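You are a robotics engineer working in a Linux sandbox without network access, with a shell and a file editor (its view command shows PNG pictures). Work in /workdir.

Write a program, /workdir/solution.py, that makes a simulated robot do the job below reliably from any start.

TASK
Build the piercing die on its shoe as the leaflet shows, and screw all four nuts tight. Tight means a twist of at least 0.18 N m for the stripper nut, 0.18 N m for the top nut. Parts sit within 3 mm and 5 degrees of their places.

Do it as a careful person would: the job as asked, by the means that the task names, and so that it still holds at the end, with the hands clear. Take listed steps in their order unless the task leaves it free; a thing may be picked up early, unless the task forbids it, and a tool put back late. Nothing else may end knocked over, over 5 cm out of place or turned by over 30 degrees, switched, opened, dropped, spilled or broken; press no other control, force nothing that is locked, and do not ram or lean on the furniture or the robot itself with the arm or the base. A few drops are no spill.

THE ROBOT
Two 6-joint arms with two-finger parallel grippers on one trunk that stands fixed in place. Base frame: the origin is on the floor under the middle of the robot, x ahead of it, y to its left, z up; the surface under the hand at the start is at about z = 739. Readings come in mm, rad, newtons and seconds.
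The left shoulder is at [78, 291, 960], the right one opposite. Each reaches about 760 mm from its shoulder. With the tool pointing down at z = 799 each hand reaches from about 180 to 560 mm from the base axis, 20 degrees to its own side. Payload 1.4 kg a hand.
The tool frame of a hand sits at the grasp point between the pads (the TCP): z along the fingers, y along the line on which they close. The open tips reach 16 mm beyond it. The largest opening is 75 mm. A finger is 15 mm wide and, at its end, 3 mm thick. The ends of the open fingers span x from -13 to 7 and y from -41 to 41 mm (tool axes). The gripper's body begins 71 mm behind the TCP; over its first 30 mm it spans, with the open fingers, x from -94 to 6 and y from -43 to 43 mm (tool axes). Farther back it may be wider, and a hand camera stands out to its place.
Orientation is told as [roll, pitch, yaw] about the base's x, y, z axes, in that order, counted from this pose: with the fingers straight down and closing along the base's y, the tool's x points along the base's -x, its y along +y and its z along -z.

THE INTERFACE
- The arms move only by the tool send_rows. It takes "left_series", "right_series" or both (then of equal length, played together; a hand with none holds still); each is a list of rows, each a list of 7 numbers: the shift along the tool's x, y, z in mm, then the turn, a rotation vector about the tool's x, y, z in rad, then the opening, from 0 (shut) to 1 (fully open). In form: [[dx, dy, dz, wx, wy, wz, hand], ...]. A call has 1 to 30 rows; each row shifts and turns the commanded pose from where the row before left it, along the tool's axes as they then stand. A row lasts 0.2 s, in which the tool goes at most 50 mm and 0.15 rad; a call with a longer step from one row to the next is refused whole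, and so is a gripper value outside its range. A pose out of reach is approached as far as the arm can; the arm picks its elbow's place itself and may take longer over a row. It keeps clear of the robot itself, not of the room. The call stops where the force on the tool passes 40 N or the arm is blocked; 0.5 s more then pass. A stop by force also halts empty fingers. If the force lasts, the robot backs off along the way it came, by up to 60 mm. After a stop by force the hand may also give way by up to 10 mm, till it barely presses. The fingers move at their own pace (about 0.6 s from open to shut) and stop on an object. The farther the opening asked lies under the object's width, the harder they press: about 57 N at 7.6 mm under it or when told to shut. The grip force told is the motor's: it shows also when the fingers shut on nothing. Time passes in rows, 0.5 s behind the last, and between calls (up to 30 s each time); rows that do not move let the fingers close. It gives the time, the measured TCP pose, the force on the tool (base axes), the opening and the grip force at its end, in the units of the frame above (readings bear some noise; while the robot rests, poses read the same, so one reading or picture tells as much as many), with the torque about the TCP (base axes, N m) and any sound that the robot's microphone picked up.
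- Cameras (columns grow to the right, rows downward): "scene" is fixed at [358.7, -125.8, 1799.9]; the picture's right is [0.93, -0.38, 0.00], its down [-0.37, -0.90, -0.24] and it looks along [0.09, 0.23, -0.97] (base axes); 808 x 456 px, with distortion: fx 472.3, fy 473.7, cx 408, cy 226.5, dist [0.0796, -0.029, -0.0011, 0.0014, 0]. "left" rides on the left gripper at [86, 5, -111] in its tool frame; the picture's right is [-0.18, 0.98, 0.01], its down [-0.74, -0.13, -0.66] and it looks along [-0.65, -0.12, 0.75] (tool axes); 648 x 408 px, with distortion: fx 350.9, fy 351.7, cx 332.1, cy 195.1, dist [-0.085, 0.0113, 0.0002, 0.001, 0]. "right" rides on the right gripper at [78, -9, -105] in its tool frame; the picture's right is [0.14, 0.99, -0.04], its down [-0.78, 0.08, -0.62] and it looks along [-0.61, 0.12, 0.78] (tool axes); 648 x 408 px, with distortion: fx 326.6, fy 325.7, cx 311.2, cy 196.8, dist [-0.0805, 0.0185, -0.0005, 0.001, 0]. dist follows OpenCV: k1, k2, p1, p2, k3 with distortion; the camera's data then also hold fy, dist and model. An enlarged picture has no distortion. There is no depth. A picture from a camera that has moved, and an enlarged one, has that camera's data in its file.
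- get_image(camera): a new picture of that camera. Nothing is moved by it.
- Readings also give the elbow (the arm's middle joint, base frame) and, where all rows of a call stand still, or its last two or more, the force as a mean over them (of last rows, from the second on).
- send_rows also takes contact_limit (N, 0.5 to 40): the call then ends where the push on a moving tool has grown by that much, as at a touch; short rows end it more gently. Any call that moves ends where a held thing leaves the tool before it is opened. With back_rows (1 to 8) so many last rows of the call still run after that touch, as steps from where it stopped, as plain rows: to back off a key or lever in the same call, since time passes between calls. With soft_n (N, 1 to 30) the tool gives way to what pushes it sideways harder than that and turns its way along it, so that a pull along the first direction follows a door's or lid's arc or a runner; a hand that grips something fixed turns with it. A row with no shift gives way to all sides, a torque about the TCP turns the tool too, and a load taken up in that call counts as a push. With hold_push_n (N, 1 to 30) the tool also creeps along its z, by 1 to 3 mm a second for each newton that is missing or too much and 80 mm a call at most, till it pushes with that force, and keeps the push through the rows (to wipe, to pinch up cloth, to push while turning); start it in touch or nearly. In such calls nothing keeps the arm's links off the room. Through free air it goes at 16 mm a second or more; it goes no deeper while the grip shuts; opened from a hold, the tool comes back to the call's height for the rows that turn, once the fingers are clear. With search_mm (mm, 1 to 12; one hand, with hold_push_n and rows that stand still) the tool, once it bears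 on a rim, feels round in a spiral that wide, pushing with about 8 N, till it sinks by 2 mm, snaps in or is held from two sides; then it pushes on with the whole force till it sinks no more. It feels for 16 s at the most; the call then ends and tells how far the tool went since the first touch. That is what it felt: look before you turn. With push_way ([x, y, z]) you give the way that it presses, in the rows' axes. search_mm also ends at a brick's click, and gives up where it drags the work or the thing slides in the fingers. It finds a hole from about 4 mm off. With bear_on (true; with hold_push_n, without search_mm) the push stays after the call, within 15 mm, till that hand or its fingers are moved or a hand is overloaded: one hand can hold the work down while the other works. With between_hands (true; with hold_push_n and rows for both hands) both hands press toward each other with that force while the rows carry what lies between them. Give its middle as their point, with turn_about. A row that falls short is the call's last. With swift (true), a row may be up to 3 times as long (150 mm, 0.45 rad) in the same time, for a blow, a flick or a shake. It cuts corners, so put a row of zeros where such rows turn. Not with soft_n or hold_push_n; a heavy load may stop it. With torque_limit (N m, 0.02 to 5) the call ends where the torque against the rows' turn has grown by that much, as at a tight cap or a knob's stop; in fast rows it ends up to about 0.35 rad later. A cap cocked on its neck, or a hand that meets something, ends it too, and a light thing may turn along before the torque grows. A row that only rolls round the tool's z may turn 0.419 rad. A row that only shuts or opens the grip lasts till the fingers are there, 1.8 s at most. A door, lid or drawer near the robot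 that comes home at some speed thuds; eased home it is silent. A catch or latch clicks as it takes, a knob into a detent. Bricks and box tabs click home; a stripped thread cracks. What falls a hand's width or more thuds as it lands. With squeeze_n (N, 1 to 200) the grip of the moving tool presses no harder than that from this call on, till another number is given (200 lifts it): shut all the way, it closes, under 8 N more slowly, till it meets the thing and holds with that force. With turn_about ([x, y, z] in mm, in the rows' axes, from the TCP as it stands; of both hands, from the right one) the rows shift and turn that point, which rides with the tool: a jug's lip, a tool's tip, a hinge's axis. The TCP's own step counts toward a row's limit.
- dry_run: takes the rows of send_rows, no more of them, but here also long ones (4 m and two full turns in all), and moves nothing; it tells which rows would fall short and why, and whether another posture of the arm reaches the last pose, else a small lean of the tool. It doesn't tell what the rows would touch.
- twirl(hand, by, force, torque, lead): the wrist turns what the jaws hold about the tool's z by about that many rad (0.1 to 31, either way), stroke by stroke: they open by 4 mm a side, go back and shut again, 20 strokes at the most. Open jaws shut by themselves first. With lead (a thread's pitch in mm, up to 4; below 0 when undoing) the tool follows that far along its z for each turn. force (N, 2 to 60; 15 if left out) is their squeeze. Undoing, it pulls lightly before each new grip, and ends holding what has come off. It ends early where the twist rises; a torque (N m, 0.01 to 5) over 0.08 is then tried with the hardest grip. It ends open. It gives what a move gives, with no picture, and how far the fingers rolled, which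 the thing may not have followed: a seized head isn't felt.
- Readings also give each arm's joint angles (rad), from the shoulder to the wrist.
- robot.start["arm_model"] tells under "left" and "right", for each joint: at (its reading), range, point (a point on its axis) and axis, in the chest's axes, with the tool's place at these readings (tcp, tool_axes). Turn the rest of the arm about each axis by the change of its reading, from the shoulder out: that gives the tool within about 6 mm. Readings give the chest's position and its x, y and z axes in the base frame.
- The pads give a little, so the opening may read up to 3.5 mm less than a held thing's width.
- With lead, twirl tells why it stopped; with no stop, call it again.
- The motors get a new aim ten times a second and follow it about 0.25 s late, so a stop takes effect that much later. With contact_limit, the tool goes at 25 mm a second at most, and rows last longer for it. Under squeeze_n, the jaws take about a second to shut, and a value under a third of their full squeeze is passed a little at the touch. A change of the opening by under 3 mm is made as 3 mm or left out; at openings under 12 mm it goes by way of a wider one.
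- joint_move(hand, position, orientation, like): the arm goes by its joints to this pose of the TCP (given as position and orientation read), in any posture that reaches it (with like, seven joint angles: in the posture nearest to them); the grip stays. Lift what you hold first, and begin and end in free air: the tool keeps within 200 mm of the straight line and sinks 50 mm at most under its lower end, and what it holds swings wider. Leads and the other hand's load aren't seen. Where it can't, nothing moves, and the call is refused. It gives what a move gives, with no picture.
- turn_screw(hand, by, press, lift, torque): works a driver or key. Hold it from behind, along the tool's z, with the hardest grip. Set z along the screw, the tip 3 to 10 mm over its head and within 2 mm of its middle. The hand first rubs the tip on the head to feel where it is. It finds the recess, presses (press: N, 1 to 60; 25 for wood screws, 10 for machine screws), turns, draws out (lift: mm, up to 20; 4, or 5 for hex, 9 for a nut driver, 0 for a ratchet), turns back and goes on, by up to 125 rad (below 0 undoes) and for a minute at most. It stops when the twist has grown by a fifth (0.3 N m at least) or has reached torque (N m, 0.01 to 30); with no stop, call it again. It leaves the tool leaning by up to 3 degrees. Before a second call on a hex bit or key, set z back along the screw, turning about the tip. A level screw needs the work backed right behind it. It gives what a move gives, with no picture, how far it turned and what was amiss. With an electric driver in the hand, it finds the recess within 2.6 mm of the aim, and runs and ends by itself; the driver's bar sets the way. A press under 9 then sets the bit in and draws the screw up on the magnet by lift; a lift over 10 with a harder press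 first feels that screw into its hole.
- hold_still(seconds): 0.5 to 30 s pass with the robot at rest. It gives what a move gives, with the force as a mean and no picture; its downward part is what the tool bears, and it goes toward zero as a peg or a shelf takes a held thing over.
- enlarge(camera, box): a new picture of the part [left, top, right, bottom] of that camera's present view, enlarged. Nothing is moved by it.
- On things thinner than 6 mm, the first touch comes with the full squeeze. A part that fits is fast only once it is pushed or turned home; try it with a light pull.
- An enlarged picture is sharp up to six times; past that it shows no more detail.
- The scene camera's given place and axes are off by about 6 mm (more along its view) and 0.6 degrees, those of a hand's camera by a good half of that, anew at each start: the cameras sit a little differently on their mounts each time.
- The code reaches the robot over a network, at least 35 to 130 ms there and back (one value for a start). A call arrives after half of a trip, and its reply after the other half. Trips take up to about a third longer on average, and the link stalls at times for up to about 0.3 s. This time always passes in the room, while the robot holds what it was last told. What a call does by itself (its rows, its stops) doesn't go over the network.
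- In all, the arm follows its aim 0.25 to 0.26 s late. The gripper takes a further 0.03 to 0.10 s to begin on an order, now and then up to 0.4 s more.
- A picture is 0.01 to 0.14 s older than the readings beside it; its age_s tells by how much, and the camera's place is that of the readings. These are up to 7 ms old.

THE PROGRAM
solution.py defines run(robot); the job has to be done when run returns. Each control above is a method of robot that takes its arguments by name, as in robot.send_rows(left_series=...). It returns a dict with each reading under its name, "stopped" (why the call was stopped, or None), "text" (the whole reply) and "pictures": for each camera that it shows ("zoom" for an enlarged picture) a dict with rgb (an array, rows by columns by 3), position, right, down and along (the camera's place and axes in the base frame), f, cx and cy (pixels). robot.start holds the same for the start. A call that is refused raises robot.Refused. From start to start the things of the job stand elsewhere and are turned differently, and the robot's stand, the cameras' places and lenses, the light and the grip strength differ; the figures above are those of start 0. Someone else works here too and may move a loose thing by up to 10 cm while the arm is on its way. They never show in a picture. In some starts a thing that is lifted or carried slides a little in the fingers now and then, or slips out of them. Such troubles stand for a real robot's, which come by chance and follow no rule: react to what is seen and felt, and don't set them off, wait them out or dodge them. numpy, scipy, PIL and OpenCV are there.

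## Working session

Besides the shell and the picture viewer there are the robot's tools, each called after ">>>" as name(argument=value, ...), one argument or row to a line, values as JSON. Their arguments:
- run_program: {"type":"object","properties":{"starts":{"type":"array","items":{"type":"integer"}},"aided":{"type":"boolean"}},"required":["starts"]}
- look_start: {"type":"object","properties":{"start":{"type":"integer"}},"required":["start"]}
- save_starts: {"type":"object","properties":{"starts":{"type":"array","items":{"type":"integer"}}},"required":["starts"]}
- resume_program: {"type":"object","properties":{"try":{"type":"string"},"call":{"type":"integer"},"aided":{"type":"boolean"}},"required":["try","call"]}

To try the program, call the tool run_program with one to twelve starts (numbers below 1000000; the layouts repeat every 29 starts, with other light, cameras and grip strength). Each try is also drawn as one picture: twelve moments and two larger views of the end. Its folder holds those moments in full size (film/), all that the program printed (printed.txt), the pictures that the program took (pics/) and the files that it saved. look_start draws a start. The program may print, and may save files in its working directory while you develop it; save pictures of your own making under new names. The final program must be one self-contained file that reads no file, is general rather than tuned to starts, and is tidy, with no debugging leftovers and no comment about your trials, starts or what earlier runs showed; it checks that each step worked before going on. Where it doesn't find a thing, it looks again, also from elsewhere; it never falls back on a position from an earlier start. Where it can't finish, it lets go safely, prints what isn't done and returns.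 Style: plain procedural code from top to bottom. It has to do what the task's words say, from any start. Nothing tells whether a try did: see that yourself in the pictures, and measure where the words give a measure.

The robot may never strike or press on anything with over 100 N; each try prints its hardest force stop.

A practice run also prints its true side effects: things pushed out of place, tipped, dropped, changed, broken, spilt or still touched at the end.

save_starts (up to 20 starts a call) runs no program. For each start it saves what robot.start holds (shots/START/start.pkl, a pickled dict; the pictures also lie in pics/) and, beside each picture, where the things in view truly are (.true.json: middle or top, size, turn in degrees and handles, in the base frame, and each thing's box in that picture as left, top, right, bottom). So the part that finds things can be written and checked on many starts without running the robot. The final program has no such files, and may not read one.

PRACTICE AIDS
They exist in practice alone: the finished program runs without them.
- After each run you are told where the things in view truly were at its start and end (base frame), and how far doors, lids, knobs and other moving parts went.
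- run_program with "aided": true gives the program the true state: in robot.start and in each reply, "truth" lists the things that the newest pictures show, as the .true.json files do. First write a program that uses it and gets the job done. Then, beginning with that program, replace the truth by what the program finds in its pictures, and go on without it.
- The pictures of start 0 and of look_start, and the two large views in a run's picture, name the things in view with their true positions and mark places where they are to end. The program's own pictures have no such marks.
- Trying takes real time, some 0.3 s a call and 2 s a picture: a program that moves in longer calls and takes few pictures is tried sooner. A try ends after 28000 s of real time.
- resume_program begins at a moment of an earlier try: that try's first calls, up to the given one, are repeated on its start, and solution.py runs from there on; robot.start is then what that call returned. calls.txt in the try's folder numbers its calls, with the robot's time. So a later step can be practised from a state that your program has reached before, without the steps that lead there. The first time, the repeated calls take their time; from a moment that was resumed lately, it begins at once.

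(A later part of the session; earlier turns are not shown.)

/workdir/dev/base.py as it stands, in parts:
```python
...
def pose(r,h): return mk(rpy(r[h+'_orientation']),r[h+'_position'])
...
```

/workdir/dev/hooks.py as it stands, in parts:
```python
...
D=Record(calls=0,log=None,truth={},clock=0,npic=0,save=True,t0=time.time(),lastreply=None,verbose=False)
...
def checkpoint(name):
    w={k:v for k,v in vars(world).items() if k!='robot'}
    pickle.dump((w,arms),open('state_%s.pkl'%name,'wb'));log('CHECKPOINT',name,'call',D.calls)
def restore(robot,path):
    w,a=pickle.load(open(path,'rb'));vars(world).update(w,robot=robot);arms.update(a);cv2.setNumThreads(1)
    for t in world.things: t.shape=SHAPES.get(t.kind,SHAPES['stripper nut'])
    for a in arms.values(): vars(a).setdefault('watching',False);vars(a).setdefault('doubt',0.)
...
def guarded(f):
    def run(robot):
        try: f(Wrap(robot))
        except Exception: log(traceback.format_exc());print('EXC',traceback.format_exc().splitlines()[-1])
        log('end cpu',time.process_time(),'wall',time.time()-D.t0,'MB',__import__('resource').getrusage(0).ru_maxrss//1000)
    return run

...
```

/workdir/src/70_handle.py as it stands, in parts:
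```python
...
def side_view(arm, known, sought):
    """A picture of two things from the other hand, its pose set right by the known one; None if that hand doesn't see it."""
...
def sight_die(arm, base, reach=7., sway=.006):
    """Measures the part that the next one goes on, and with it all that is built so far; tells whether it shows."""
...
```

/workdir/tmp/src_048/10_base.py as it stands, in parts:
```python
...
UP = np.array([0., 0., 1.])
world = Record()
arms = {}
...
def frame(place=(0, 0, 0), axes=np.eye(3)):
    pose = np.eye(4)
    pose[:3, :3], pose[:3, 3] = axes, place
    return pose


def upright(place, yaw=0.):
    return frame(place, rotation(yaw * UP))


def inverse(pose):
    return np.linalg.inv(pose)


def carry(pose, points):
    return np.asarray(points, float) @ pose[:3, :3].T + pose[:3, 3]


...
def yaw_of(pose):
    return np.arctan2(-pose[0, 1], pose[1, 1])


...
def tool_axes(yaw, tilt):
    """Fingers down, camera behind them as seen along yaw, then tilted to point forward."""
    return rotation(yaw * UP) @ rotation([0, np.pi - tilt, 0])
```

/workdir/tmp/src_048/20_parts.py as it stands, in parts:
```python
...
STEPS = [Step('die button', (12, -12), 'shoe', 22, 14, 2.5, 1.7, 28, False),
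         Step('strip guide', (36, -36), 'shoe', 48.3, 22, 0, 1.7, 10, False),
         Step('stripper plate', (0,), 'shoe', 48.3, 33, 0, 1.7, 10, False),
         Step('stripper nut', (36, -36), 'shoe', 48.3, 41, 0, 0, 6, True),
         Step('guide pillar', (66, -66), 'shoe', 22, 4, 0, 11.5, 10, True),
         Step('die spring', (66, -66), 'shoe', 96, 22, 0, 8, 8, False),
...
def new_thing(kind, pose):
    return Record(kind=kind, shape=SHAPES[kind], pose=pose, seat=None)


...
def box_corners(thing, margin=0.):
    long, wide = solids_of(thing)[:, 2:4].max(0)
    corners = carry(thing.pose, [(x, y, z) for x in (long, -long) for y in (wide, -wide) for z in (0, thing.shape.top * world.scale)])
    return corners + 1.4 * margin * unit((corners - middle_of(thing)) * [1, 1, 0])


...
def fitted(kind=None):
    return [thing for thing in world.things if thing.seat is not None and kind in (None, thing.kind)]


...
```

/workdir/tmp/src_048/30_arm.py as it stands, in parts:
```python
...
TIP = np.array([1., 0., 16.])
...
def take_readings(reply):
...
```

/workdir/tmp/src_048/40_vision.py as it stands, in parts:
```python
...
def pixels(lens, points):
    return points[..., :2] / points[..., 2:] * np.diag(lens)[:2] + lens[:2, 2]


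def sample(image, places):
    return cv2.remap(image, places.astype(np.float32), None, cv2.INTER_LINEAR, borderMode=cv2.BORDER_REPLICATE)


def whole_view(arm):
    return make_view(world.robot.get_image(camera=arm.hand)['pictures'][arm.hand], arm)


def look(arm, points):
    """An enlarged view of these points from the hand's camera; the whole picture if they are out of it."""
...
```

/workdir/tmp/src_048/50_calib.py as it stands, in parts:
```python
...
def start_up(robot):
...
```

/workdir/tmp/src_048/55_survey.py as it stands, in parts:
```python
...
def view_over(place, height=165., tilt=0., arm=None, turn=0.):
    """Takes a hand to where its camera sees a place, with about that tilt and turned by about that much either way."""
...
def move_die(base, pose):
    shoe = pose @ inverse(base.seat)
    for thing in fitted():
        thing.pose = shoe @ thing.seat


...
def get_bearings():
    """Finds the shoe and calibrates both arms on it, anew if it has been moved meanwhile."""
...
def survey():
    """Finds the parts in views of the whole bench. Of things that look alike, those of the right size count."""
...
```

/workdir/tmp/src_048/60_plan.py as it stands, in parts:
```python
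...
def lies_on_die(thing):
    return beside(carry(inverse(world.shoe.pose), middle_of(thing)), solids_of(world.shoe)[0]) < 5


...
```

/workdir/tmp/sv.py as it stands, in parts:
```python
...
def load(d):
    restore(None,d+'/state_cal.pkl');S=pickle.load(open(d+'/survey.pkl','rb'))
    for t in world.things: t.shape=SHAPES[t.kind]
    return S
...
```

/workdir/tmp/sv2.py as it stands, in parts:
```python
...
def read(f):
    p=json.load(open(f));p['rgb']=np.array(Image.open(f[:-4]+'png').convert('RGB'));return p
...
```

View /workdir/tmp/a.png

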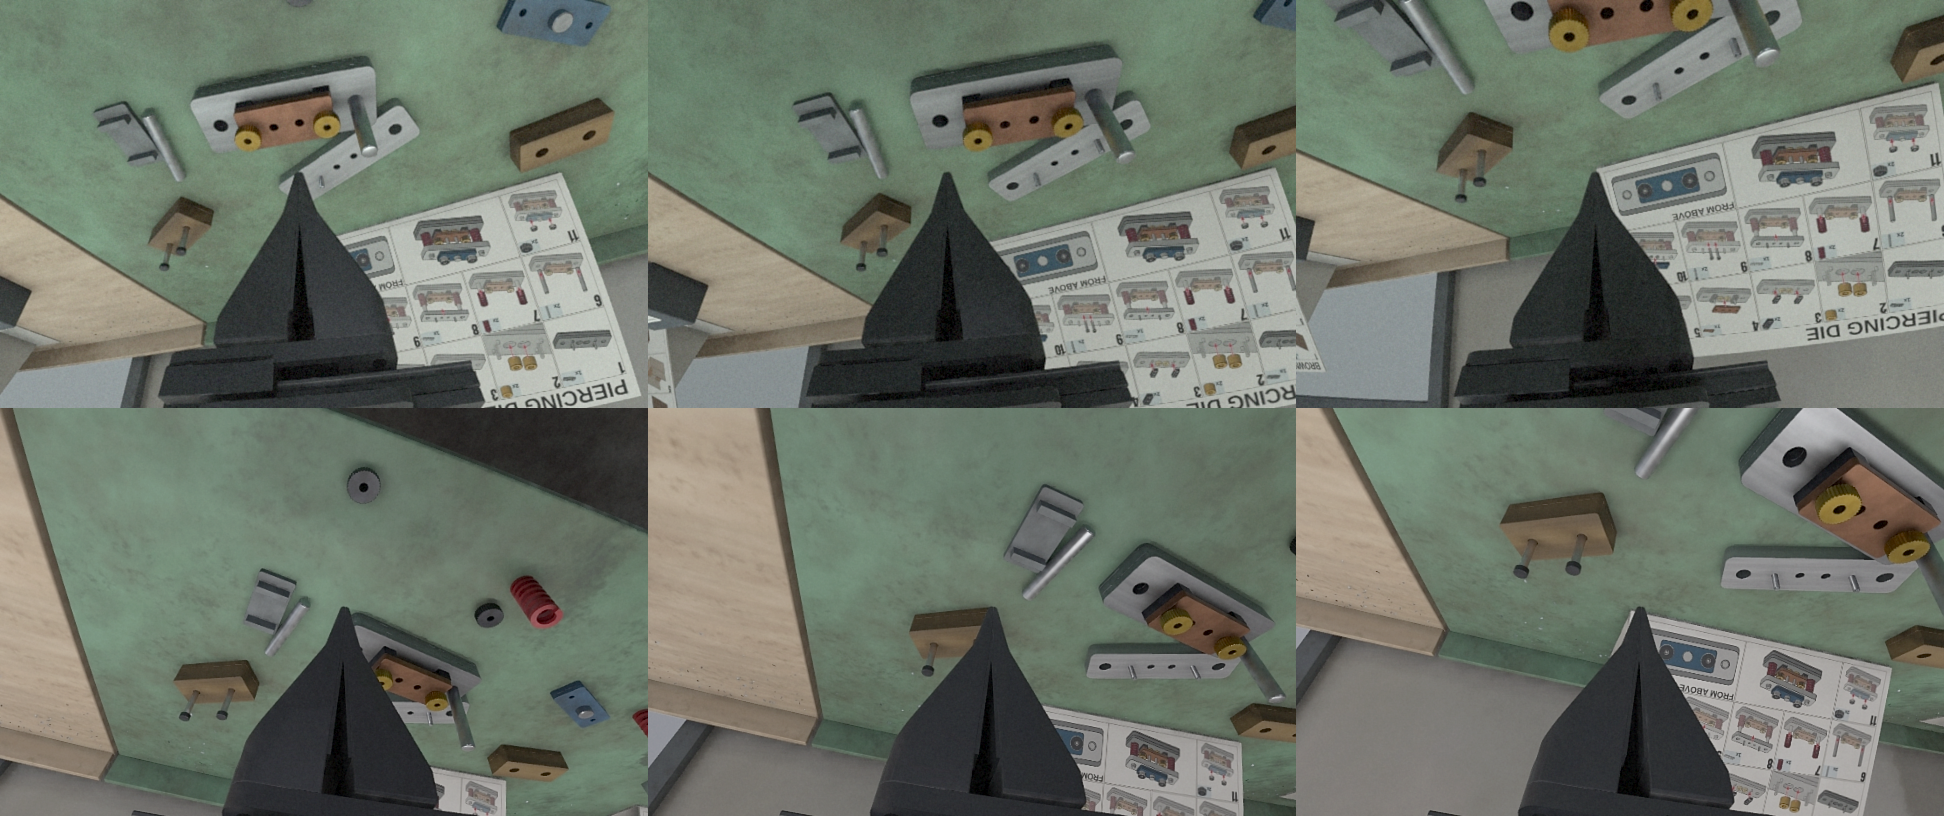

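```bash
cd /workdir && sed -n 1,215p src/40_vision.py; grep -l "rest" shots/*/pics/*.true.json | head -1 | xargs -I{} python3 -c "
import json,re
s=json.dumps(json.load(open('{}')))
for m in re.finditer('rest',s): print(s[max(0,m.start()-30):m.start()+160])"
```

```text
# ------------------------------------------------------------------ seeing

def camera_pose(picture):
    return frame(picture['position'], np.array([picture['right'], picture['down'], picture['along']]).T)


def make_view(picture, arm=None):
    """A picture without distortion, with the camera's true pose."""
    lens = np.array([[picture['f'], 0, picture['cx']], [0, picture.get('fy', picture['f']), picture['cy']], [0, 0, 1.]])
    rgb = picture['rgb']
    if 'dist' in picture:
        maps = cv2.initUndistortRectifyMap(lens, np.array(picture['dist'], float), None, lens, rgb.shape[1::-1], cv2.CV_32FC1)
        rgb = cv2.remap(rgb, *maps, cv2.INTER_CUBIC, borderMode=cv2.BORDER_REPLICATE)
    view = Record(rgb=rgb, lens=lens, pose=camera_pose(picture), hands=[], grey=np.ones(3), levels={})
    if arm:
        view.hands, view.grey = [(arm.pose, arm.opening)], np.median(arm.greys, 0)
        view.pose = arm.pose @ arm.mount @ inverse(arm.reading @ arm.told_mount) @ view.pose
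    view.pose[:3, :3] = rotation(rotation_vector(view.pose))
    return view


def smoothed(view, blur):
    if blur not in view.levels:
        view.levels[blur] = cv2.GaussianBlur(view.rgb.astype(np.float32), (0, 0), .7 * blur)
    return view.levels[blur]


def pixels(lens, points):
    return points[..., :2] / points[..., 2:] * np.diag(lens)[:2] + lens[:2, 2]


def sample(image, places):
    return cv2.remap(image, places.astype(np.float32), None, cv2.INTER_LINEAR, borderMode=cv2.BORDER_REPLICATE)


def whole_view(arm):
    return make_view(world.robot.get_image(camera=arm.hand)['pictures'][arm.hand], arm)


def look(arm, points):
    """An enlarged view of these points from the hand's camera; the whole picture if they are out of it."""
    height, width = arm.picture_size
    seen = carry(inverse(arm.pose @ arm.mount), points)
    seen[:, 2] = np.maximum(seen[:, 2], 5)
    spread = np.minimum((seen[:, :2] ** 2).sum(1) / seen[:, 2] ** 2, 1.5)
    seen[:, :2] *= (1 + arm.distortion[0] * spread + arm.distortion[1] * spread ** 2)[:, None]
    places = pixels(arm.lens, seen)
    middle = (places.min(0) + places.max(0)) / 2
    half = np.maximum(places.max(0) - middle, [width / 9, height / 9])
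    box = np.clip(np.r_[middle - half, middle + half], 0, [width, height] * 2).astype(int)
    if min(box[2:] - box[:2]) < 30:
        return whole_view(arm)
    return make_view(world.robot.enlarge(camera=arm.hand, box=box.tolist())['pictures']['zoom'], arm)


def red_outline(view, distance):
    """The view with only the redness left and the gaps closed between the coils of a spring at that distance."""
    red, green, blue = (smoothed(view, 2) / view.grey).transpose(2, 0, 1)
    redness = np.clip((red - np.maximum(green, blue) - 1.5 * np.maximum(green - blue, 0)) / (red + green + blue + 20) - .04, 0, .12)
    gap = 2 * int(2.2 * view.lens[0, 0] / distance) + 1
    closed = cv2.morphologyEx((1600 * redness).astype(np.uint8), cv2.MORPH_CLOSE, cv2.getStructuringElement(cv2.MORPH_ELLIPSE, (gap, gap)))
    return Record(**{**vars(view), 'rgb': np.dstack([closed] * 3), 'levels': {}})


def prepared(view, kind, distance):
    """The view made fit for finding the edges of a thing at that distance, without a spring's coils or a nut's knurls."""
    if SHAPES[kind].material == 'red':
        return red_outline(view, distance)
    shrink = distance / view.lens[0, 0] / .7
    if not kind.endswith('nut') or shrink > .9:
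        return view
    lens = view.lens * [[shrink], [shrink], [1]] + np.outer([1, 1, 0], UP) * (shrink - 1) / 2
    rgb = cv2.resize(view.rgb, None, fx=shrink, fy=shrink, interpolation=cv2.INTER_AREA)
    return Record(**{**vars(view), 'rgb': rgb, 'lens': lens, 'levels': {}})


def look_at(arm, thing, points):
    view = look(arm, points)
    return prepared(view, thing.kind, length(middle_of(thing) - view.pose[:3, 3]))


def outline(x, y, long, wide, radius, z, step):
    """Points round a rounded rectangle, anticlockwise, and the outline's direction at each."""
    points, ways = [], []
    count = max(3, round(radius * np.pi / 2 / step))
    for quarter, signs in enumerate(((1, 1), (-1, 1), (-1, -1), (1, -1))):
        centre = np.array([x + signs[0] * (long - radius), y + signs[1] * (wide - radius), z])
        angles = (quarter + (np.arange(count) + .5) / count) * np.pi / 2
        side = 2 * ((long, wide)[quarter % 2] - radius)
        straight = round(side / step / 1.5)
        along = np.r_[np.zeros(count), (np.arange(straight) + .5) / max(straight, 1) * side]
        angles = np.r_[angles, np.full(straight, (quarter + 1) * np.pi / 2)]
        ways.append(np.stack([-np.sin(angles), np.cos(angles), 0 * angles], 1))
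        points.append(centre + radius * np.stack([np.cos(angles), np.sin(angles), 0 * angles], 1) + along[:, None] * ways[-1])
    return np.vstack(points), np.vstack(ways)


PRISM_FACES = np.array([[np.cos(a), np.sin(a), 0] for a in np.arange(16) * np.pi / 8] + [UP, -UP])


def solid_hull(solid, grow):
    x, y, long, wide, radius, foot, top, chamfer = solid
    sides = PRISM_FACES[:16, :2]
    return PRISM_FACES, np.r_[sides @ [x, y] + abs(sides) @ [long - radius, wide - radius] + .98 * radius, top, -foot] + grow


def hand_hulls(opening):
    hulls = [(np.vstack([np.eye(3), -np.eye(3)]), np.array([9, 62, -61, 95, 62, 120.]))]
    for side in (1, -1):
        for (z0, front0, thick0), (z1, front1, thick1) in zip(FINGER[:3], FINGER[1:]):
            slope, taper = (front1 - front0) / (z1 - z0), (thick1 - thick0) / (z1 - z0)
            faces = np.array([[1, 0, 0], [-1, 0, slope], [0, -side, 0], [0, side, -taper], UP, -UP])
            limits = np.array([FINGER_BACK, slope * z0 - front0, -opening / 2, opening / 2 + thick0 - taper * z0, z0, -z1])
            hulls.append((faces, limits + length(faces)))
    return hulls


def hidden(points, eye, hulls):
    """Which points have one of the convex hulls between them and the eye."""
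    covered = np.zeros(len(points), bool)
    for faces, limits in hulls:
        rates = (eye - points) @ faces.T
        rates[abs(rates) < 1e-9] = 1e-9
        reach = (limits - points @ faces.T) / rates
        covered |= np.where(rates < 0, reach, 0).max(1, initial=0) < np.where(rates > 0, reach, 1).min(1, initial=1)
    return covered


def model_edges(form, eye, step):
    """Points on the edges of a shape that an eye sees, with the edges' directions, at nominal size."""
    parts = []
    for x, y, long, wide, radius, foot, top, chamfer in form.solids:
        points, ways = outline(x, y, long, wide, radius, foot, step)
        outward = np.cross(ways, UP)
        facing = (unit(eye - points) * outward).sum(1) > .1
        if form.plain:
            rim = points + (top - chamfer) * UP
            rim += chamfer * (UP - outward) * (((eye - rim) * (UP + outward)).sum(1) < 0)[:, None]
            upper, lower = facing != (eye[2] > top), facing != (eye[2] < foot)
            parts.append((rim[upper], ways[upper]))
        else:
            lower = facing | (eye[2] < foot)
            parts.append(outline(x, y, long - chamfer, wide - chamfer, radius - chamfer, top, step))
        parts.append((points[lower], ways[lower]))
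        heights = np.arange(foot + step / 2, top - chamfer, step)
        for corner in {(sx * (long - radius), sy * (wide - radius)) for sx in (1, -1) for sy in (1, -1)}:
            sight = eye[:2] - [x, y] - corner
            for side in (1, -1) if length(sight) > 1.5 * radius else ():
                angle = np.arctan2(sight[1], sight[0]) + side * np.arccos(radius / length(sight))
                outward = np.array([np.cos(angle), np.sin(angle)])
                if min(outward * corner) > -1e-6:
                    parts.append((np.r_[radius * outward + corner + [x, y], 0] + np.outer(heights, UP), np.outer(0 * heights + side, UP)))
    for x, y, diameter, z in form.holes:
        points, ways = outline(x, y, diameter / 2, diameter / 2, diameter / 2, z if eye[2] > 0 else 0, .7 * step)
        parts.append((points, -ways))
    points, ways = (np.vstack(group) for group in zip(*parts))
    seen = ~hidden(points, eye, [solid_hull(solid, -.15) for solid in form.solids])
    points[:, 2] += form.pitch * (np.arctan2(points[:, 1], points[:, 0]) / (2 * np.pi) % 1 - points[:, 2] / form.top)
    return points[seen], ways[seen]


def in_sight(view, points, others=()):
    """Which points lie in the picture, with neither the robot nor other things before them."""
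    height, width = view.rgb.shape[:2]
    eye = view.pose[:3, 3]
    seen = carry(inverse(view.pose), points)
    places = pixels(view.lens, seen)
    clear = (seen[:, 2] > 10) & (places > 4).all(1) & (places < [width - 5, height - 5]).all(1)
    blinds = [(pose, hand_hulls(opening), 0) for pose, opening in view.hands] + [(frame(), [solid_hull(TRUNK[0], 0)], 0)]
    middle = points.mean(0)
    spread = length(points - middle).max() / length(middle - eye)
    for other in others:
        size = np.hypot(other.shape.radius, other.shape.top / 2) * world.scale
        sight = middle_of(other) - eye
        if length(unit(sight) - unit(middle - eye)) < spread + size / length(sight):
            blinds.append((other.pose, [solid_hull(solid, .8) for solid in solids_of(other)], 3))
    for pose, hulls, gap in blinds:
        back = inverse(pose)
        ends = points + gap * unit(eye - points)     # a thing is not hidden by what it stands on
        clear[clear] = ~hidden(carry(back, ends[clear]), carry(back, eye), hulls)
    return clear


def visible_edges(view, thing, pose, others, step):
    """Points on the edges that a view shows of a thing, and their directions. Parts on a base help where they hide it."""
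    if thing.seat is not None:
        die = pose @ inverse(thing.seat)
        others = [other if other.seat is None else Record(**{**vars(other), 'pose': die @ other.seat}) for other in others]
    points, ways = model_edges(thing.shape, carry(inverse(pose), view.pose[:3, 3]) / world.scale, step)
    points = points * world.scale
    clear = in_sight(view, carry(pose, points), others)
    points, ways = points[clear], ways[clear]
    helpers = fitted('backing plate') if thing.kind == 'punch plate' else []
    if thing is world.shoe and (len(points) * step < 300 or len(view.hands) > 1):
        helpers = fitted('stripper plate') + fitted('guide pillar')
    for part in helpers:
        mount = inverse(thing.seat) @ part.seat
        more, along = visible_edges(view, part, pose @ mount, obstacles(part), step)
        points, ways = np.vstack([points, carry(mount, more)]), np.vstack([ways, along @ mount[:3, :3].T])
    return points, ways


def edge_pixels(view, pose, points, ways):
    """Where edge points fall in the picture, and the edges' normals there."""
    relative = inverse(view.pose) @ pose
    places = pixels(view.lens, carry(relative, points))
    along = unit(pixels(view.lens, carry(relative, points + .01 * ways)) - places)
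    return places, along[:, ::-1] * [-1, 1]


def edge_shift(view, thing, pose):
    """How far, in mm, the edges that a view shows of a thing would move if it had another pose."""
    edges = visible_edges(view, thing, thing.pose, obstacles(thing), 2)
    (before, normals), (after, _) = edge_pixels(view, thing.pose, *edges), edge_pixels(view, pose, *edges)
```

```bash
cd /workdir && cat dev/hooks.py | head -150; cat dev/slip.py
```

```text
# development hooks: logging, truth, pictures
import glob,pickle,time,os,sys,traceback
for _f in sorted(glob.glob(SRC+'/*.py')): exec(compile(open(_f).read(),_f,'exec'))
np.set_printoptions(precision=2,suppress=True,linewidth=200)
from PIL import Image
D=Record(calls=0,log=None,truth={},clock=0,npic=0,save=True,t0=time.time(),lastreply=None,verbose=False)
def log(*a):
    if D.log is None: D.log=open('log.txt','w')
    print('[%d %.0f]'%(D.calls,D.clock),*[round(float(x),2) if isinstance(x,(float,np.floating)) else x for x in a],file=D.log,flush=True)
def deg(d): return np.r_[d[:3],np.degrees(d[3:])]
STD=('stopped','text','clock','chest position','chest axes','pictures','truth','arm_model','stops so far')
class Wrap:
    def __init__(s,r): s.r=r;s.start=r.start;s.Refused=r.Refused
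    def __getattr__(s,n):
        def f(**k):
            D.calls+=1
            if time.time()-D.t0>getattr(D,'limit',1e9): raise RuntimeError('dev time limit')
            r=getattr(s.r,n)(**k)
            D.clock=r.get('clock',D.clock)
            if 'truth' in r: D.truth=r['truth']
            ex={a:b for a,b in r.items() if a not in STD and not a.startswith(('left_','right_')) and 'joints allow' not in a}
            if 'left_position' in r: D.lastreply=r
            if r.get('stopped') or (ex and n not in('enlarge','get_image')): log('  !',n,r.get('stopped'),ex)
            return r
        return f
def draw(view,edges):
    im=(255*(view.rgb/255.)**.7).astype(np.uint8)
    for p in edges:
        q=np.round(p).astype(int)
        if 0<=q[0]<im.shape[1]-1 and 0<=q[1]<im.shape[0]-1: im[q[1]:q[1]+2,q[0]:q[0]+2]=(255,0,255)
    return im
def sheet(ims,name,cols=3):
    ims=[cv2.resize(i,ims[0].shape[1::-1]) for i in ims]
    while len(ims)%cols: ims.append(ims[0]*0)
    Image.fromarray(np.vstack([np.hstack(ims[i:i+cols]) for i in range(0,len(ims),cols)])).save(name)
def snap(view,edges,label):
    D.npic+=1
    if D.save:
        os.makedirs('dbg',exist_ok=True)
        im=draw(view,edges);cv2.putText(im,'%d %s'%(D.npic,label),(4,14),0,.5,(255,255,0),1)
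        cv2.imwrite('dbg/%04d.jpg'%D.npic,im[...,::-1],[1,88])
    return D.npic
_fit_thing=fit_thing
def fit_thing(views,thing,spread,*a,**k):
    f=_fit_thing(views,thing,spread,*a,**k)
    if getattr(D,'quiet',0): return f
    ids=[]
    for v in views:
        p,w=visible_edges(v,thing,f.pose,obstacles(thing),2.)
        ids.append(snap(v,edge_pixels(v,f.pose,p,w)[0] if len(p) else [],'%s %.2f'%(thing.kind,f.share)))
    log('   fit',ids,thing.kind,'share',f.share,f.count,'d',deg(difference(thing.pose,f.pose)))
    return f
_sight_fingers=sight_fingers
def sight_fingers(arm,views):
    f=_sight_fingers(arm,views)
    ids=[snap(v,edge_pixels(v,f.pose,*finger_edges(v.hands[0][1]))[0],'fingers') for v in views]
    for v in views: v.levels={}
    if D.verbose: pickle.dump(views,open('fingers_%s.pkl'%arm.hand,'wb'))
    log('fingers',arm.hand,ids,f.share,f.pose[:3,3],np.sqrt(np.diag(f.covariance))[:3]);return f
def checkpoint(name):
    w={k:v for k,v in vars(world).items() if k!='robot'}
    pickle.dump((w,arms),open('state_%s.pkl'%name,'wb'));log('CHECKPOINT',name,'call',D.calls)
def restore(robot,path):
    w,a=pickle.load(open(path,'rb'));vars(world).update(w,robot=robot);arms.update(a);cv2.setNumThreads(1)
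    for t in world.things: t.shape=SHAPES.get(t.kind,SHAPES['stripper nut'])
    for a in arms.values(): vars(a).setdefault('watching',False);vars(a).setdefault('doubt',0.)
def truth_pose(t): return upright(t['centre'][:2]+[t['foot_top_z'][0]],np.radians(t['yaw']))
def truth_things(tr):
    L=[new_thing(t['name'].replace('die shoe','shoe'),truth_pose(t)) for t in tr]
    for k in('guide pillar','headed punch'):
        a,b=[t.pose[:3,3] for t in L if t.kind==k]
        L.append(new_thing('rack',upright(np.r_[(a+b)[:2]/2,L[0].pose[2,3]],np.arctan2(*(a-b)[1::-1]))))
    return L
def guarded(f):
    def run(robot):
        try: f(Wrap(robot))
        except Exception: log(traceback.format_exc());print('EXC',traceback.format_exc().splitlines()[-1])
        log('end cpu',time.process_time(),'wall',time.time()-D.t0,'MB',__import__('resource').getrusage(0).ru_maxrss//1000)
    return run

def wrap(name,after=None,before=None,quiet=False):
    inner=globals()[name]
    def f(*a,**k):
        if before: before(*a,**k)
        n=D.calls;t=time.process_time();D.quiet=getattr(D,'quiet',0)+quiet
        try: r=inner(*a,**k)
        except (Missing,Unfinished) as e:
            if not hasattr(e,'told'):
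                e.told=1;tb=traceback.extract_tb(e.__traceback__)[-1]
                log('RAISE',name,type(e).__name__,getattr(e.args[0],'kind',e.args[0]),'at',tb.name,tb.lineno)
            raise
        finally: D.quiet-=quiet
        D.n=D.calls-n;D.cpu=time.process_time()-t
        if after: after(r,*a,**k)
        return r
    globals()[name]=f
def show(view,thing,label):
    p,w=visible_edges(view,thing,thing.pose,obstacles(thing),2.)
    return snap(view,edge_pixels(view,thing.pose,p,w)[0] if len(p) else [],label)
def brief(t): return '%s(%.0f,%.0f,%.1f y%.0f l%.0f)'%(t.kind,*t.pose[:2,3],t.pose[2,3]-world.table,np.degrees(yaw_of(t.pose)),np.degrees(lean_of(t.pose)))
def tool(p): return '(%.0f,%.0f,%.0f y%.0f t%.0f)'%(*p[:3,3],np.degrees(yaw_of(p)),np.degrees(np.pi-lean_of(p)))
def _keep(v,*a,**k): D.view=v
wrap('look_at',_keep)
wrap('travel',lambda r,arm,goal:log('   travel',arm.hand,tool(goal),'miss',deg(difference(goal,arm.pose)).round(1)))
wrap('steer',lambda r,arm,goal,*a,**k:log('   steer',D.n,deg(difference(goal,arm.pose)).round(1)))
wrap('match_die',lambda r,view,base:log('match_die',r,brief(base),show(view,base,'match'),'cpu',D.cpu),quiet=True)
wrap('proposals',quiet=True)
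wrap('merged',lambda r,f:r and log('cand',r[0].kind,' '.join('%s w%.0f s%.3f'%(brief(t)[len(t.kind):],t.worth,t.size) for t in r[:5])))
wrap('lying_about',lambda r,view,kind,*a:log('lying',[brief(t) for t in r],show(view,r[0],'lying') if r else snap(view,[],'none')))
wrap('height_on_axis',lambda r,arm,thing,*a:log('   height',r,show(D.view,thing,'height %.1f'%r),true_err(thing)),quiet=True)
wrap('calibrate',lambda r,arm:log('CALIB',arm.hand,r,len(world.sightings),'off',np.degrees(arm.offset),'mount',deg(arm.mount_error),'k %.4f'%world.scale,'table',world.table,brief(world.shoe)))
wrap('survey',lambda r:(log('SURVEY',[brief(t) for t in world.things],'lacking',[s.kind for s in STEPS if lacking(s.kind)]),checkpoint('survey')))
wrap('seek',lambda r,kind,lost:log('SEEK found',brief(world.things[-1])),lambda kind,lost:log('SEEK',kind,lost and brief(lost)))
wrap('find_die',None,lambda base,arm=None:log('FIND_DIE',base.kind))
wrap('grip_part',lambda r,g:log('  gripped',g.arm.opening,'of',g.width,brief(g.thing)),
     lambda g:log('GRIP',brief(g.thing),g.arm.hand,'cost',g.cost,'take',tool(g.thing.pose@g.frame),'give',tool(g.goal@g.frame)))
wrap('press_on_top',lambda r,*a:log('  pressed',D.n))
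wrap('bear_down',lambda r,arm,force,floor,*a:log('   bear',D.n,force,push_of(arm),'over floor',arm.pose[2,3]-floor))
wrap('work_in',lambda r,*a:log('  WORK',r,D.n))
def true_err(thing):
    tr=D.truth if isinstance(D.truth,list) else sum(D.truth.values(),[])
    b=fitted('punch plate') or [world.shoe];b=b[0]
    s=[t for t in tr if t['name']==b.kind.replace('shoe','die shoe')];c=[t for t in tr if t['name']==thing.kind]
    if not s or not c: return ''
    c=min(c,key=lambda t:length(t['centre']-middle_of(thing)));p=truth_pose(s[0]);p=upright(p[:3,3],yaw_of(b.pose)+wrapped(yaw_of(p)-yaw_of(b.pose),np.pi))
    e=middle_of(thing)-carry(b.pose@inverse(p),c['centre'])
    return 'ERR %s tilt %s'%(e.round(1),c.get('tilt')) if length(e)<40 else ''
wrap('miss_of',lambda r,arm,base,seat,*a:log('  miss',deg(r).round(1),'axis',on_axis(arm,r).round(1),'push',push_of(arm),true_err(arm.held)))
wrap('set_down',lambda r,arm,goal:log('  set down'),lambda arm,goal:log('SET_DOWN',goal[:3,3]))
wrap('insert',lambda r,*a:log('  inserted'))
wrap('start_nut',lambda r,*a:log('  nut started'))
if 'stroke' in globals(): wrap('stroke',lambda r,arm,nut,sweep,squeeze,pace:log('  stroke',sweep,squeeze,'twist %.3f'%r,'F',arm.force))
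else: wrap('turn_nut',lambda r,arm,nut,s:log('  stroke',s.sweep,s.squeeze,'twist %.3f%s'%(r[0],'S'*r[1]),'F',arm.force,tool(arm.pose),brief(world.shoe)))
wrap('screw_down',lambda r,*a:log('  tight'))
wrap('inspect')
wrap('choose_grasp')
wrap('fit_part',lambda r,step,place:log('DONE',step.kind,place,'wall %.0f'%(time.time()-D.t0)),lambda step,place:log('FIT',step.kind,place))
wrap('build',lambda r,step,place:checkpoint('%d'%len(fitted())))
job=run
def carry_on(robot,path,until=None):
    restore(robot,path)
    for step in STEPS:
        base=fitted(step.base)[0]
        for place in sorted(step.places,key=lambda x:-carry(base.pose,[x,0,0])[0])[len(fitted(step.kind)):]:
            if until and len(fitted())>=until: return
            build(step,place)
def where(kind):
    tr=world.robot.r.get_image(camera='scene').get('truth',[]);D.calls+=1
    tr=tr if isinstance(tr,list) else sum(tr.values(),[])
    log('TRUTH',kind,[(t['centre'],t.get('tilt')) for t in tr if t['name']==kind])
# practice harness: lets parts go on purpose while they are carried, to try the recovery
import re
D.armed=False;D.count=0
_grip=grip_part
def grip_part(g):
    _grip(g);D.count+=1;D.armed=D.count in D.slips and not D.busy
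_travel2=travel
def travel(arm,goal):
    if arm.held and D.armed:
        D.armed=False
        P=paced(free_path(arm,within_reach(arm,goal)),20,.13);n=D.rng.integers(2,len(P)) if len(P)>2 else 1
        play(arm,P[:n],0);th,arm.held=arm.held,None
        log('INJECT slip',brief(th),'row',n,'of',len(P))
        arm.grip=min(75,arm.width+3);play(arm,P[n:n+2],2);set_grip(arm,0)
        if arm.opening>3: set_grip(arm,75);log('   still held');rise_clear(arm)
        raise Missing(th)
    return _travel2(arm,goal)
def flip():
    th=loose('backing plate')[0]
    F=frame([0,0,10*world.scale+3.5])@frame(axes=rotation([0,np.pi,0]))
    for _ in range(3):
        true=th.pose;th.pose=true@F
        g=best_tumble(th,world.shoe.pose,30);th.pose=true
        if not g: log('NOFLIP');return
        g.frame=F@g.frame;g.goal=g.goal@inverse(F)
        shift_part(g)
        if lean_of(g.goal)>1: log('INJECT flip');raise Missing(th)
_place=place_part
def place_part(step,*a):
    if step.kind=='backing plate' and D.flip:
        D.flip=False;D.busy=True
        try: flip()
        finally: D.busy=False
    return _place(step,*a)
def test(robot):
    seed=int(abs(robot.start['left_position'][0]*10+robot.start['right_position'][1]*1000))
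    D.rng=np.random.default_rng(seed);D.busy=False
    D.slips=set(D.rng.choice(np.arange(1,21),D.nslip,replace=False).tolist());D.flip=D.rng.random()<D.pflip
    log('PLAN',D.slips,D.flip)
    start_up(robot);get_bearings();survey();skip=[]
    for step in STEPS:
        base=fitted(step.base)[0]
        for place in sorted(step.places,key=lambda x:-carry(base.pose,[x,0,0])[0]):
            if step.kind in skip: continue
            try: build(step,place)
            except Unfinished as e:
                log('GAVEUP',e);print('GAVEUP',e)
                if step.kind in('guide pillar','die spring','punch plate','backing plate'): return
                if step.kind in('strip guide','stripper plate'): skip+=['stripper plate','stripper nut']
    empty_hands()
    for arm in arms.values(): park(arm)
    print('END')
```

```bash
cd /workdir && sed -n '/^def start_up/,/^def [a-r]/p' src/50_calib.py; sed -n '/^def park/,/^def /p' src/*.py; sed -n '/^def fit_thing/,/^def /p;/^def search_picture/,/^def /p' src/40_vision.py; cat tmp/rp.py
```

```text
def start_up(robot):
    cv2.setNumThreads(1)
    vars(world).update(robot=robot, scale=1., table=739., sightings=[], bench=np.full(16, 1e3), chance=np.random.default_rng(0), variety=0.)
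    world.shoe = new_thing('shoe', frame([450, 0, world.table]))
    world.shoe.seat = frame()
    world.things = [world.shoe]
    for hand in HANDS:
        arms[hand] = Record(hand=hand, offset=np.zeros(6), mount_error=np.zeros(6), held=None, grip=FULL_OPENING, fingers=None, tare=0.,
                            greys=[np.ones(3)], watching=False, doubt=0.)
    take_readings(robot.start)
    for hand, arm in arms.items():
        picture = robot.start['pictures'][hand]
        view = make_view(picture)
        arm.command = arm.reading
        arm.aim, arm.lens, arm.distortion, arm.picture_size = arm.pose, view.lens, picture['dist'], view.rgb.shape[:2]
        arm.mount = arm.told_mount = inverse(arm.reading) @ view.pose


def other_arm(arm):
def park(arm):
    side = np.sign(SHOULDERS[arm.hand][1])
    arm.grip = 0. if arm.held else FULL_OPENING
    goal = frame([270, 430 * side, world.table + 230], tool_axes(.5 * side, .15))
    if length(difference(arm.aim, goal)[:3]) > 30:
        travel(arm, goal)


def solve_calibration():
def fit_thing(views, thing, spread, reaches=(3, 1.5, .8), start=None, about=None):
    """Fits a thing's pose; spread counts along the base's axes at the thing's foot unless another frame is given."""
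    others = obstacles(thing)
    step = 1.5 if thing.shape.radius < 30 else 2.5
    start, about = thing.pose if start is None else start, frame(thing.pose[:3, 3]) if about is None else about
    turns, reaches = (np.arange(10) * np.pi / 5, (6, 3, 1.3)) if thing.shape.pitch else ([0], reaches)
    edges_in = lambda view, pose: visible_edges(view, thing, pose, others, step)
    fits = [fit_edges(views, edges_in, start @ turn, spread, reaches, thing.pose @ turn, about, thing.shape.circular)
            for turn in (upright((0, 0, 0), yaw) for yaw in turns)]
    found = max(fits, key=lambda fit: fit.share)
    if thing.shape.circular:
        found.pose = found.pose @ upright((0, 0, 0), -yaw_of(inverse(thing.pose) @ found.pose))
    return found


def edge_field(image):
def search_picture(view, thing, reach, rolls=(0,), depths=(1,), grain=None):
    """The pose, shifted across the line of sight by up to reach, at which a thing's edges match best."""
    grain = grain or (.5 if thing.shape.radius < 30 else .8)
    eye = view.pose[:3, 3]
    sight = middle_of(thing) - eye
    shrink = min(1., length(sight) / view.lens[0, 0] / grain)
    small = cv2.resize(view.rgb, None, fx=shrink, fy=shrink, interpolation=cv2.INTER_AREA).astype(np.float32)
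    span = int(reach * shrink * view.lens[0, 0] / length(sight)) + 1
    field = cv2.GaussianBlur(edge_field(cv2.GaussianBlur(small, (0, 0), .6)), (0, 0), 1)
    field = np.pad(field, ((2 * span,) * 2, (2 * span,) * 2, (0, 0)))
    points, ways = visible_edges(view, thing, thing.pose, obstacles(thing), 3 * grain)
    best, best_pose = 0, thing.pose
    for roll in rolls:
        for depth in depths:
            pose = shifted(turned(thing.pose, roll * unit(sight), eye), (depth - 1) * sight)
            places, normals = edge_pixels(view, pose, points, ways)
            scores = np.zeros((2 * span + 1,) * 2, np.float32)
            for (column, row), way in zip(((places + .5) * shrink).astype(int) + span, doubled(normals)):
                if 0 <= column < small.shape[1] + 2 * span and 0 <= row < small.shape[0] + 2 * span:
                    scores += field[row:row + 2 * span + 1, column:column + 2 * span + 1] @ way
            if scores.max() > best:
                offset = (np.array(np.unravel_index(scores.argmax(), scores.shape))[::-1] - span) / shrink
                ray = view.pose[:3, :3].T @ sight
                ray = view.pose[:3, :3] @ (ray / ray[2] + np.r_[offset / view.lens[0, 0], 0])
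                best, best_pose = scores.max(), turned(pose, np.cross(unit(sight), unit(ray)), eye)
    return best_pose

exec(open('/workdir/tmp/sv2.py').read())
def replay(run,call,hand,opening):
    """sets the arm to where it was at that picture and makes look() give that picture"""
    f=pics_of('/workdir/runs/'+run)[call]
    p=read(f);a=arms[hand]
    a.reading=camera_pose(p)@inverse(a.told_mount);a.reading[:3,:3]=rotation(rotation_vector(a.reading))
    a.pose=a.aim=true_pose(a,a.reading);a.opening=opening
    if a.held: a.held.pose=a.pose@a.hold
    a.pic=p
    globals()['look']=lambda arm,pts:make_view(arm.pic,arm)
    tf=f[:-5]+'.true.json'
    if os.path.exists(tf):
        D.truth=json.load(open(tf));D.truth=D.truth.get('things') if isinstance(D.truth,dict) else D.truth
    return a
```

```bash
cd /workdir && cat > dev/adopt.py <<'E'
# resume a run without checkpoints: calibrate on the partly built die
def adopt(robot,done):
    st=dict(robot.hold_still(seconds=.5));st['pictures']={c:robot.get_image(camera=c)['pictures'][c] for c in('scene','left','right')}
    robot.start=st
    start_up(robot)
    for kind,x,z in done:
        t=new_thing(kind,frame());t.seat=frame([x,0,z]);world.things.append(t)
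    move_die(world.shoe,world.shoe.pose)
    get_bearings()
    parts=[t for t in fitted() if t is not world.shoe]
    for t in parts: t.seat=frame(t.seat[:3,3]*world.scale)
    survey()
    world.things=[t for t in world.things if t is world.shoe or not lies_on_die(t)]+parts
    move_die(world.shoe,world.shoe.pose)
    checkpoint('adopt')
E
cat > solution.py <<'E'
SRC='/workdir/src'
exec(open('/workdir/dev/hooks.py').read())
exec(open('/workdir/dev/adopt.py').read())
def test(robot):
    adopt(robot,[(s.kind,x,s.home) for s in STEPS[:4] for x in s.places])
    V=[]
    for h,tilt,turn in((70,0,0),(70,.5,1.2)):
        arm=view_over(np.array([517,-80,world.table]),h,tilt,arms['right'],turn);V.append(whole_view(arm))
    pickle.dump(V,open('stand.pkl','wb'));checkpoint('end')
run=guarded(test)
E
```

```text
(no output)
```

>>> resume_program(
  try="048_start203",
  call=869,
)

```text
start 203: the program ran to its end; ended at 1608 s after 191 calls; force stops 0; side effects: none; picture: runs/062_start203/film.png
truly, at the start (base frame, mm): die shoe middle [528.0, 78.0, 763.0], turned -95.0 degrees; stripper plate middle [517.0, -80.0, 760.0], turned 4.0 degrees; punch plate middle [630.0, 145.0, 756.0], turned 122.0 degrees; backing plate middle [510.0, 333.0, 749.0], turned 68.0 degrees; die button middle [425.0, -243.0, 747.0], turned 170.0 degrees; strip guide middle [426.0, 40.0, 745.0], turned -30.0 degrees; guide pillar middle [651.0, 398.0, 793.0], turned 52.0 degrees; die spring middle [494.0, 433.0, 764.0], turned 163.0 degrees; headed punch middle [648.0, -103.0, 777.0], turned -88.0 degrees; die button middle [584.0, 9.0, 747.0], turned 97.0 degrees; strip guide middle [456.0, 235.0, 745.0], turned -69.0 degrees; guide pillar middle [664.0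, 346.0, 793.0], turned 75.0 degrees; die spring middle [392.0, 134.0, 764.0], turned 178.0 degrees; headed punch middle [674.0, -146.0, 777.0], turned 170.0 degrees; stripper nut middle [344.0, 106.0, 746.0], turned -18.0 degrees; top nut middle [362.0, -50.0, 746.0], turned 112.0 degrees
truly, at the end (base frame, mm): die shoe middle [527.0, 78.0, 763.0], turned -96.0 degrees; stripper plate middle [527.0, 78.0, 776.0], turned 84.0 degrees; punch plate middle [612.0, 120.0, 756.0], turned 115.0 degrees; backing plate middle [510.0, 333.0, 749.0], turned 68.0 degrees; strip guide middle [524.0, 42.0, 767.0], turned 84.0 degrees; guide pillar middle [534.0, 144.0, 789.0], turned -45.0 degrees; die spring middle [494.0, 433.0, 764.0], turned 163.0 degrees; headed punch middle [648.0, -103.0, 777.0], turned -88.0 degrees; guide pillar middle [537.0, -65.0, 746.0], turned 79.0 degrees; die spring middle [392.0, 134.0, 764.0], turned 178.0 degrees; headed punch middle [674.0, -146.0, 777.0], turned 170.0 degrees; stripper nut middle [531.0, 114.0, 787.0], turned -32.0 degrees; top nut middle [362.0, -50.0, 746.0], turned 112.0 degrees; stripper nut middle [523.0, 42.0, 787.0], turned 38.0 degrees; top nut middle [431.0, 120.0, 746.0], turned -142.0 degrees; stripper rest middle [512.0, -92.0, 748.0], turned 177.0 degrees
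```

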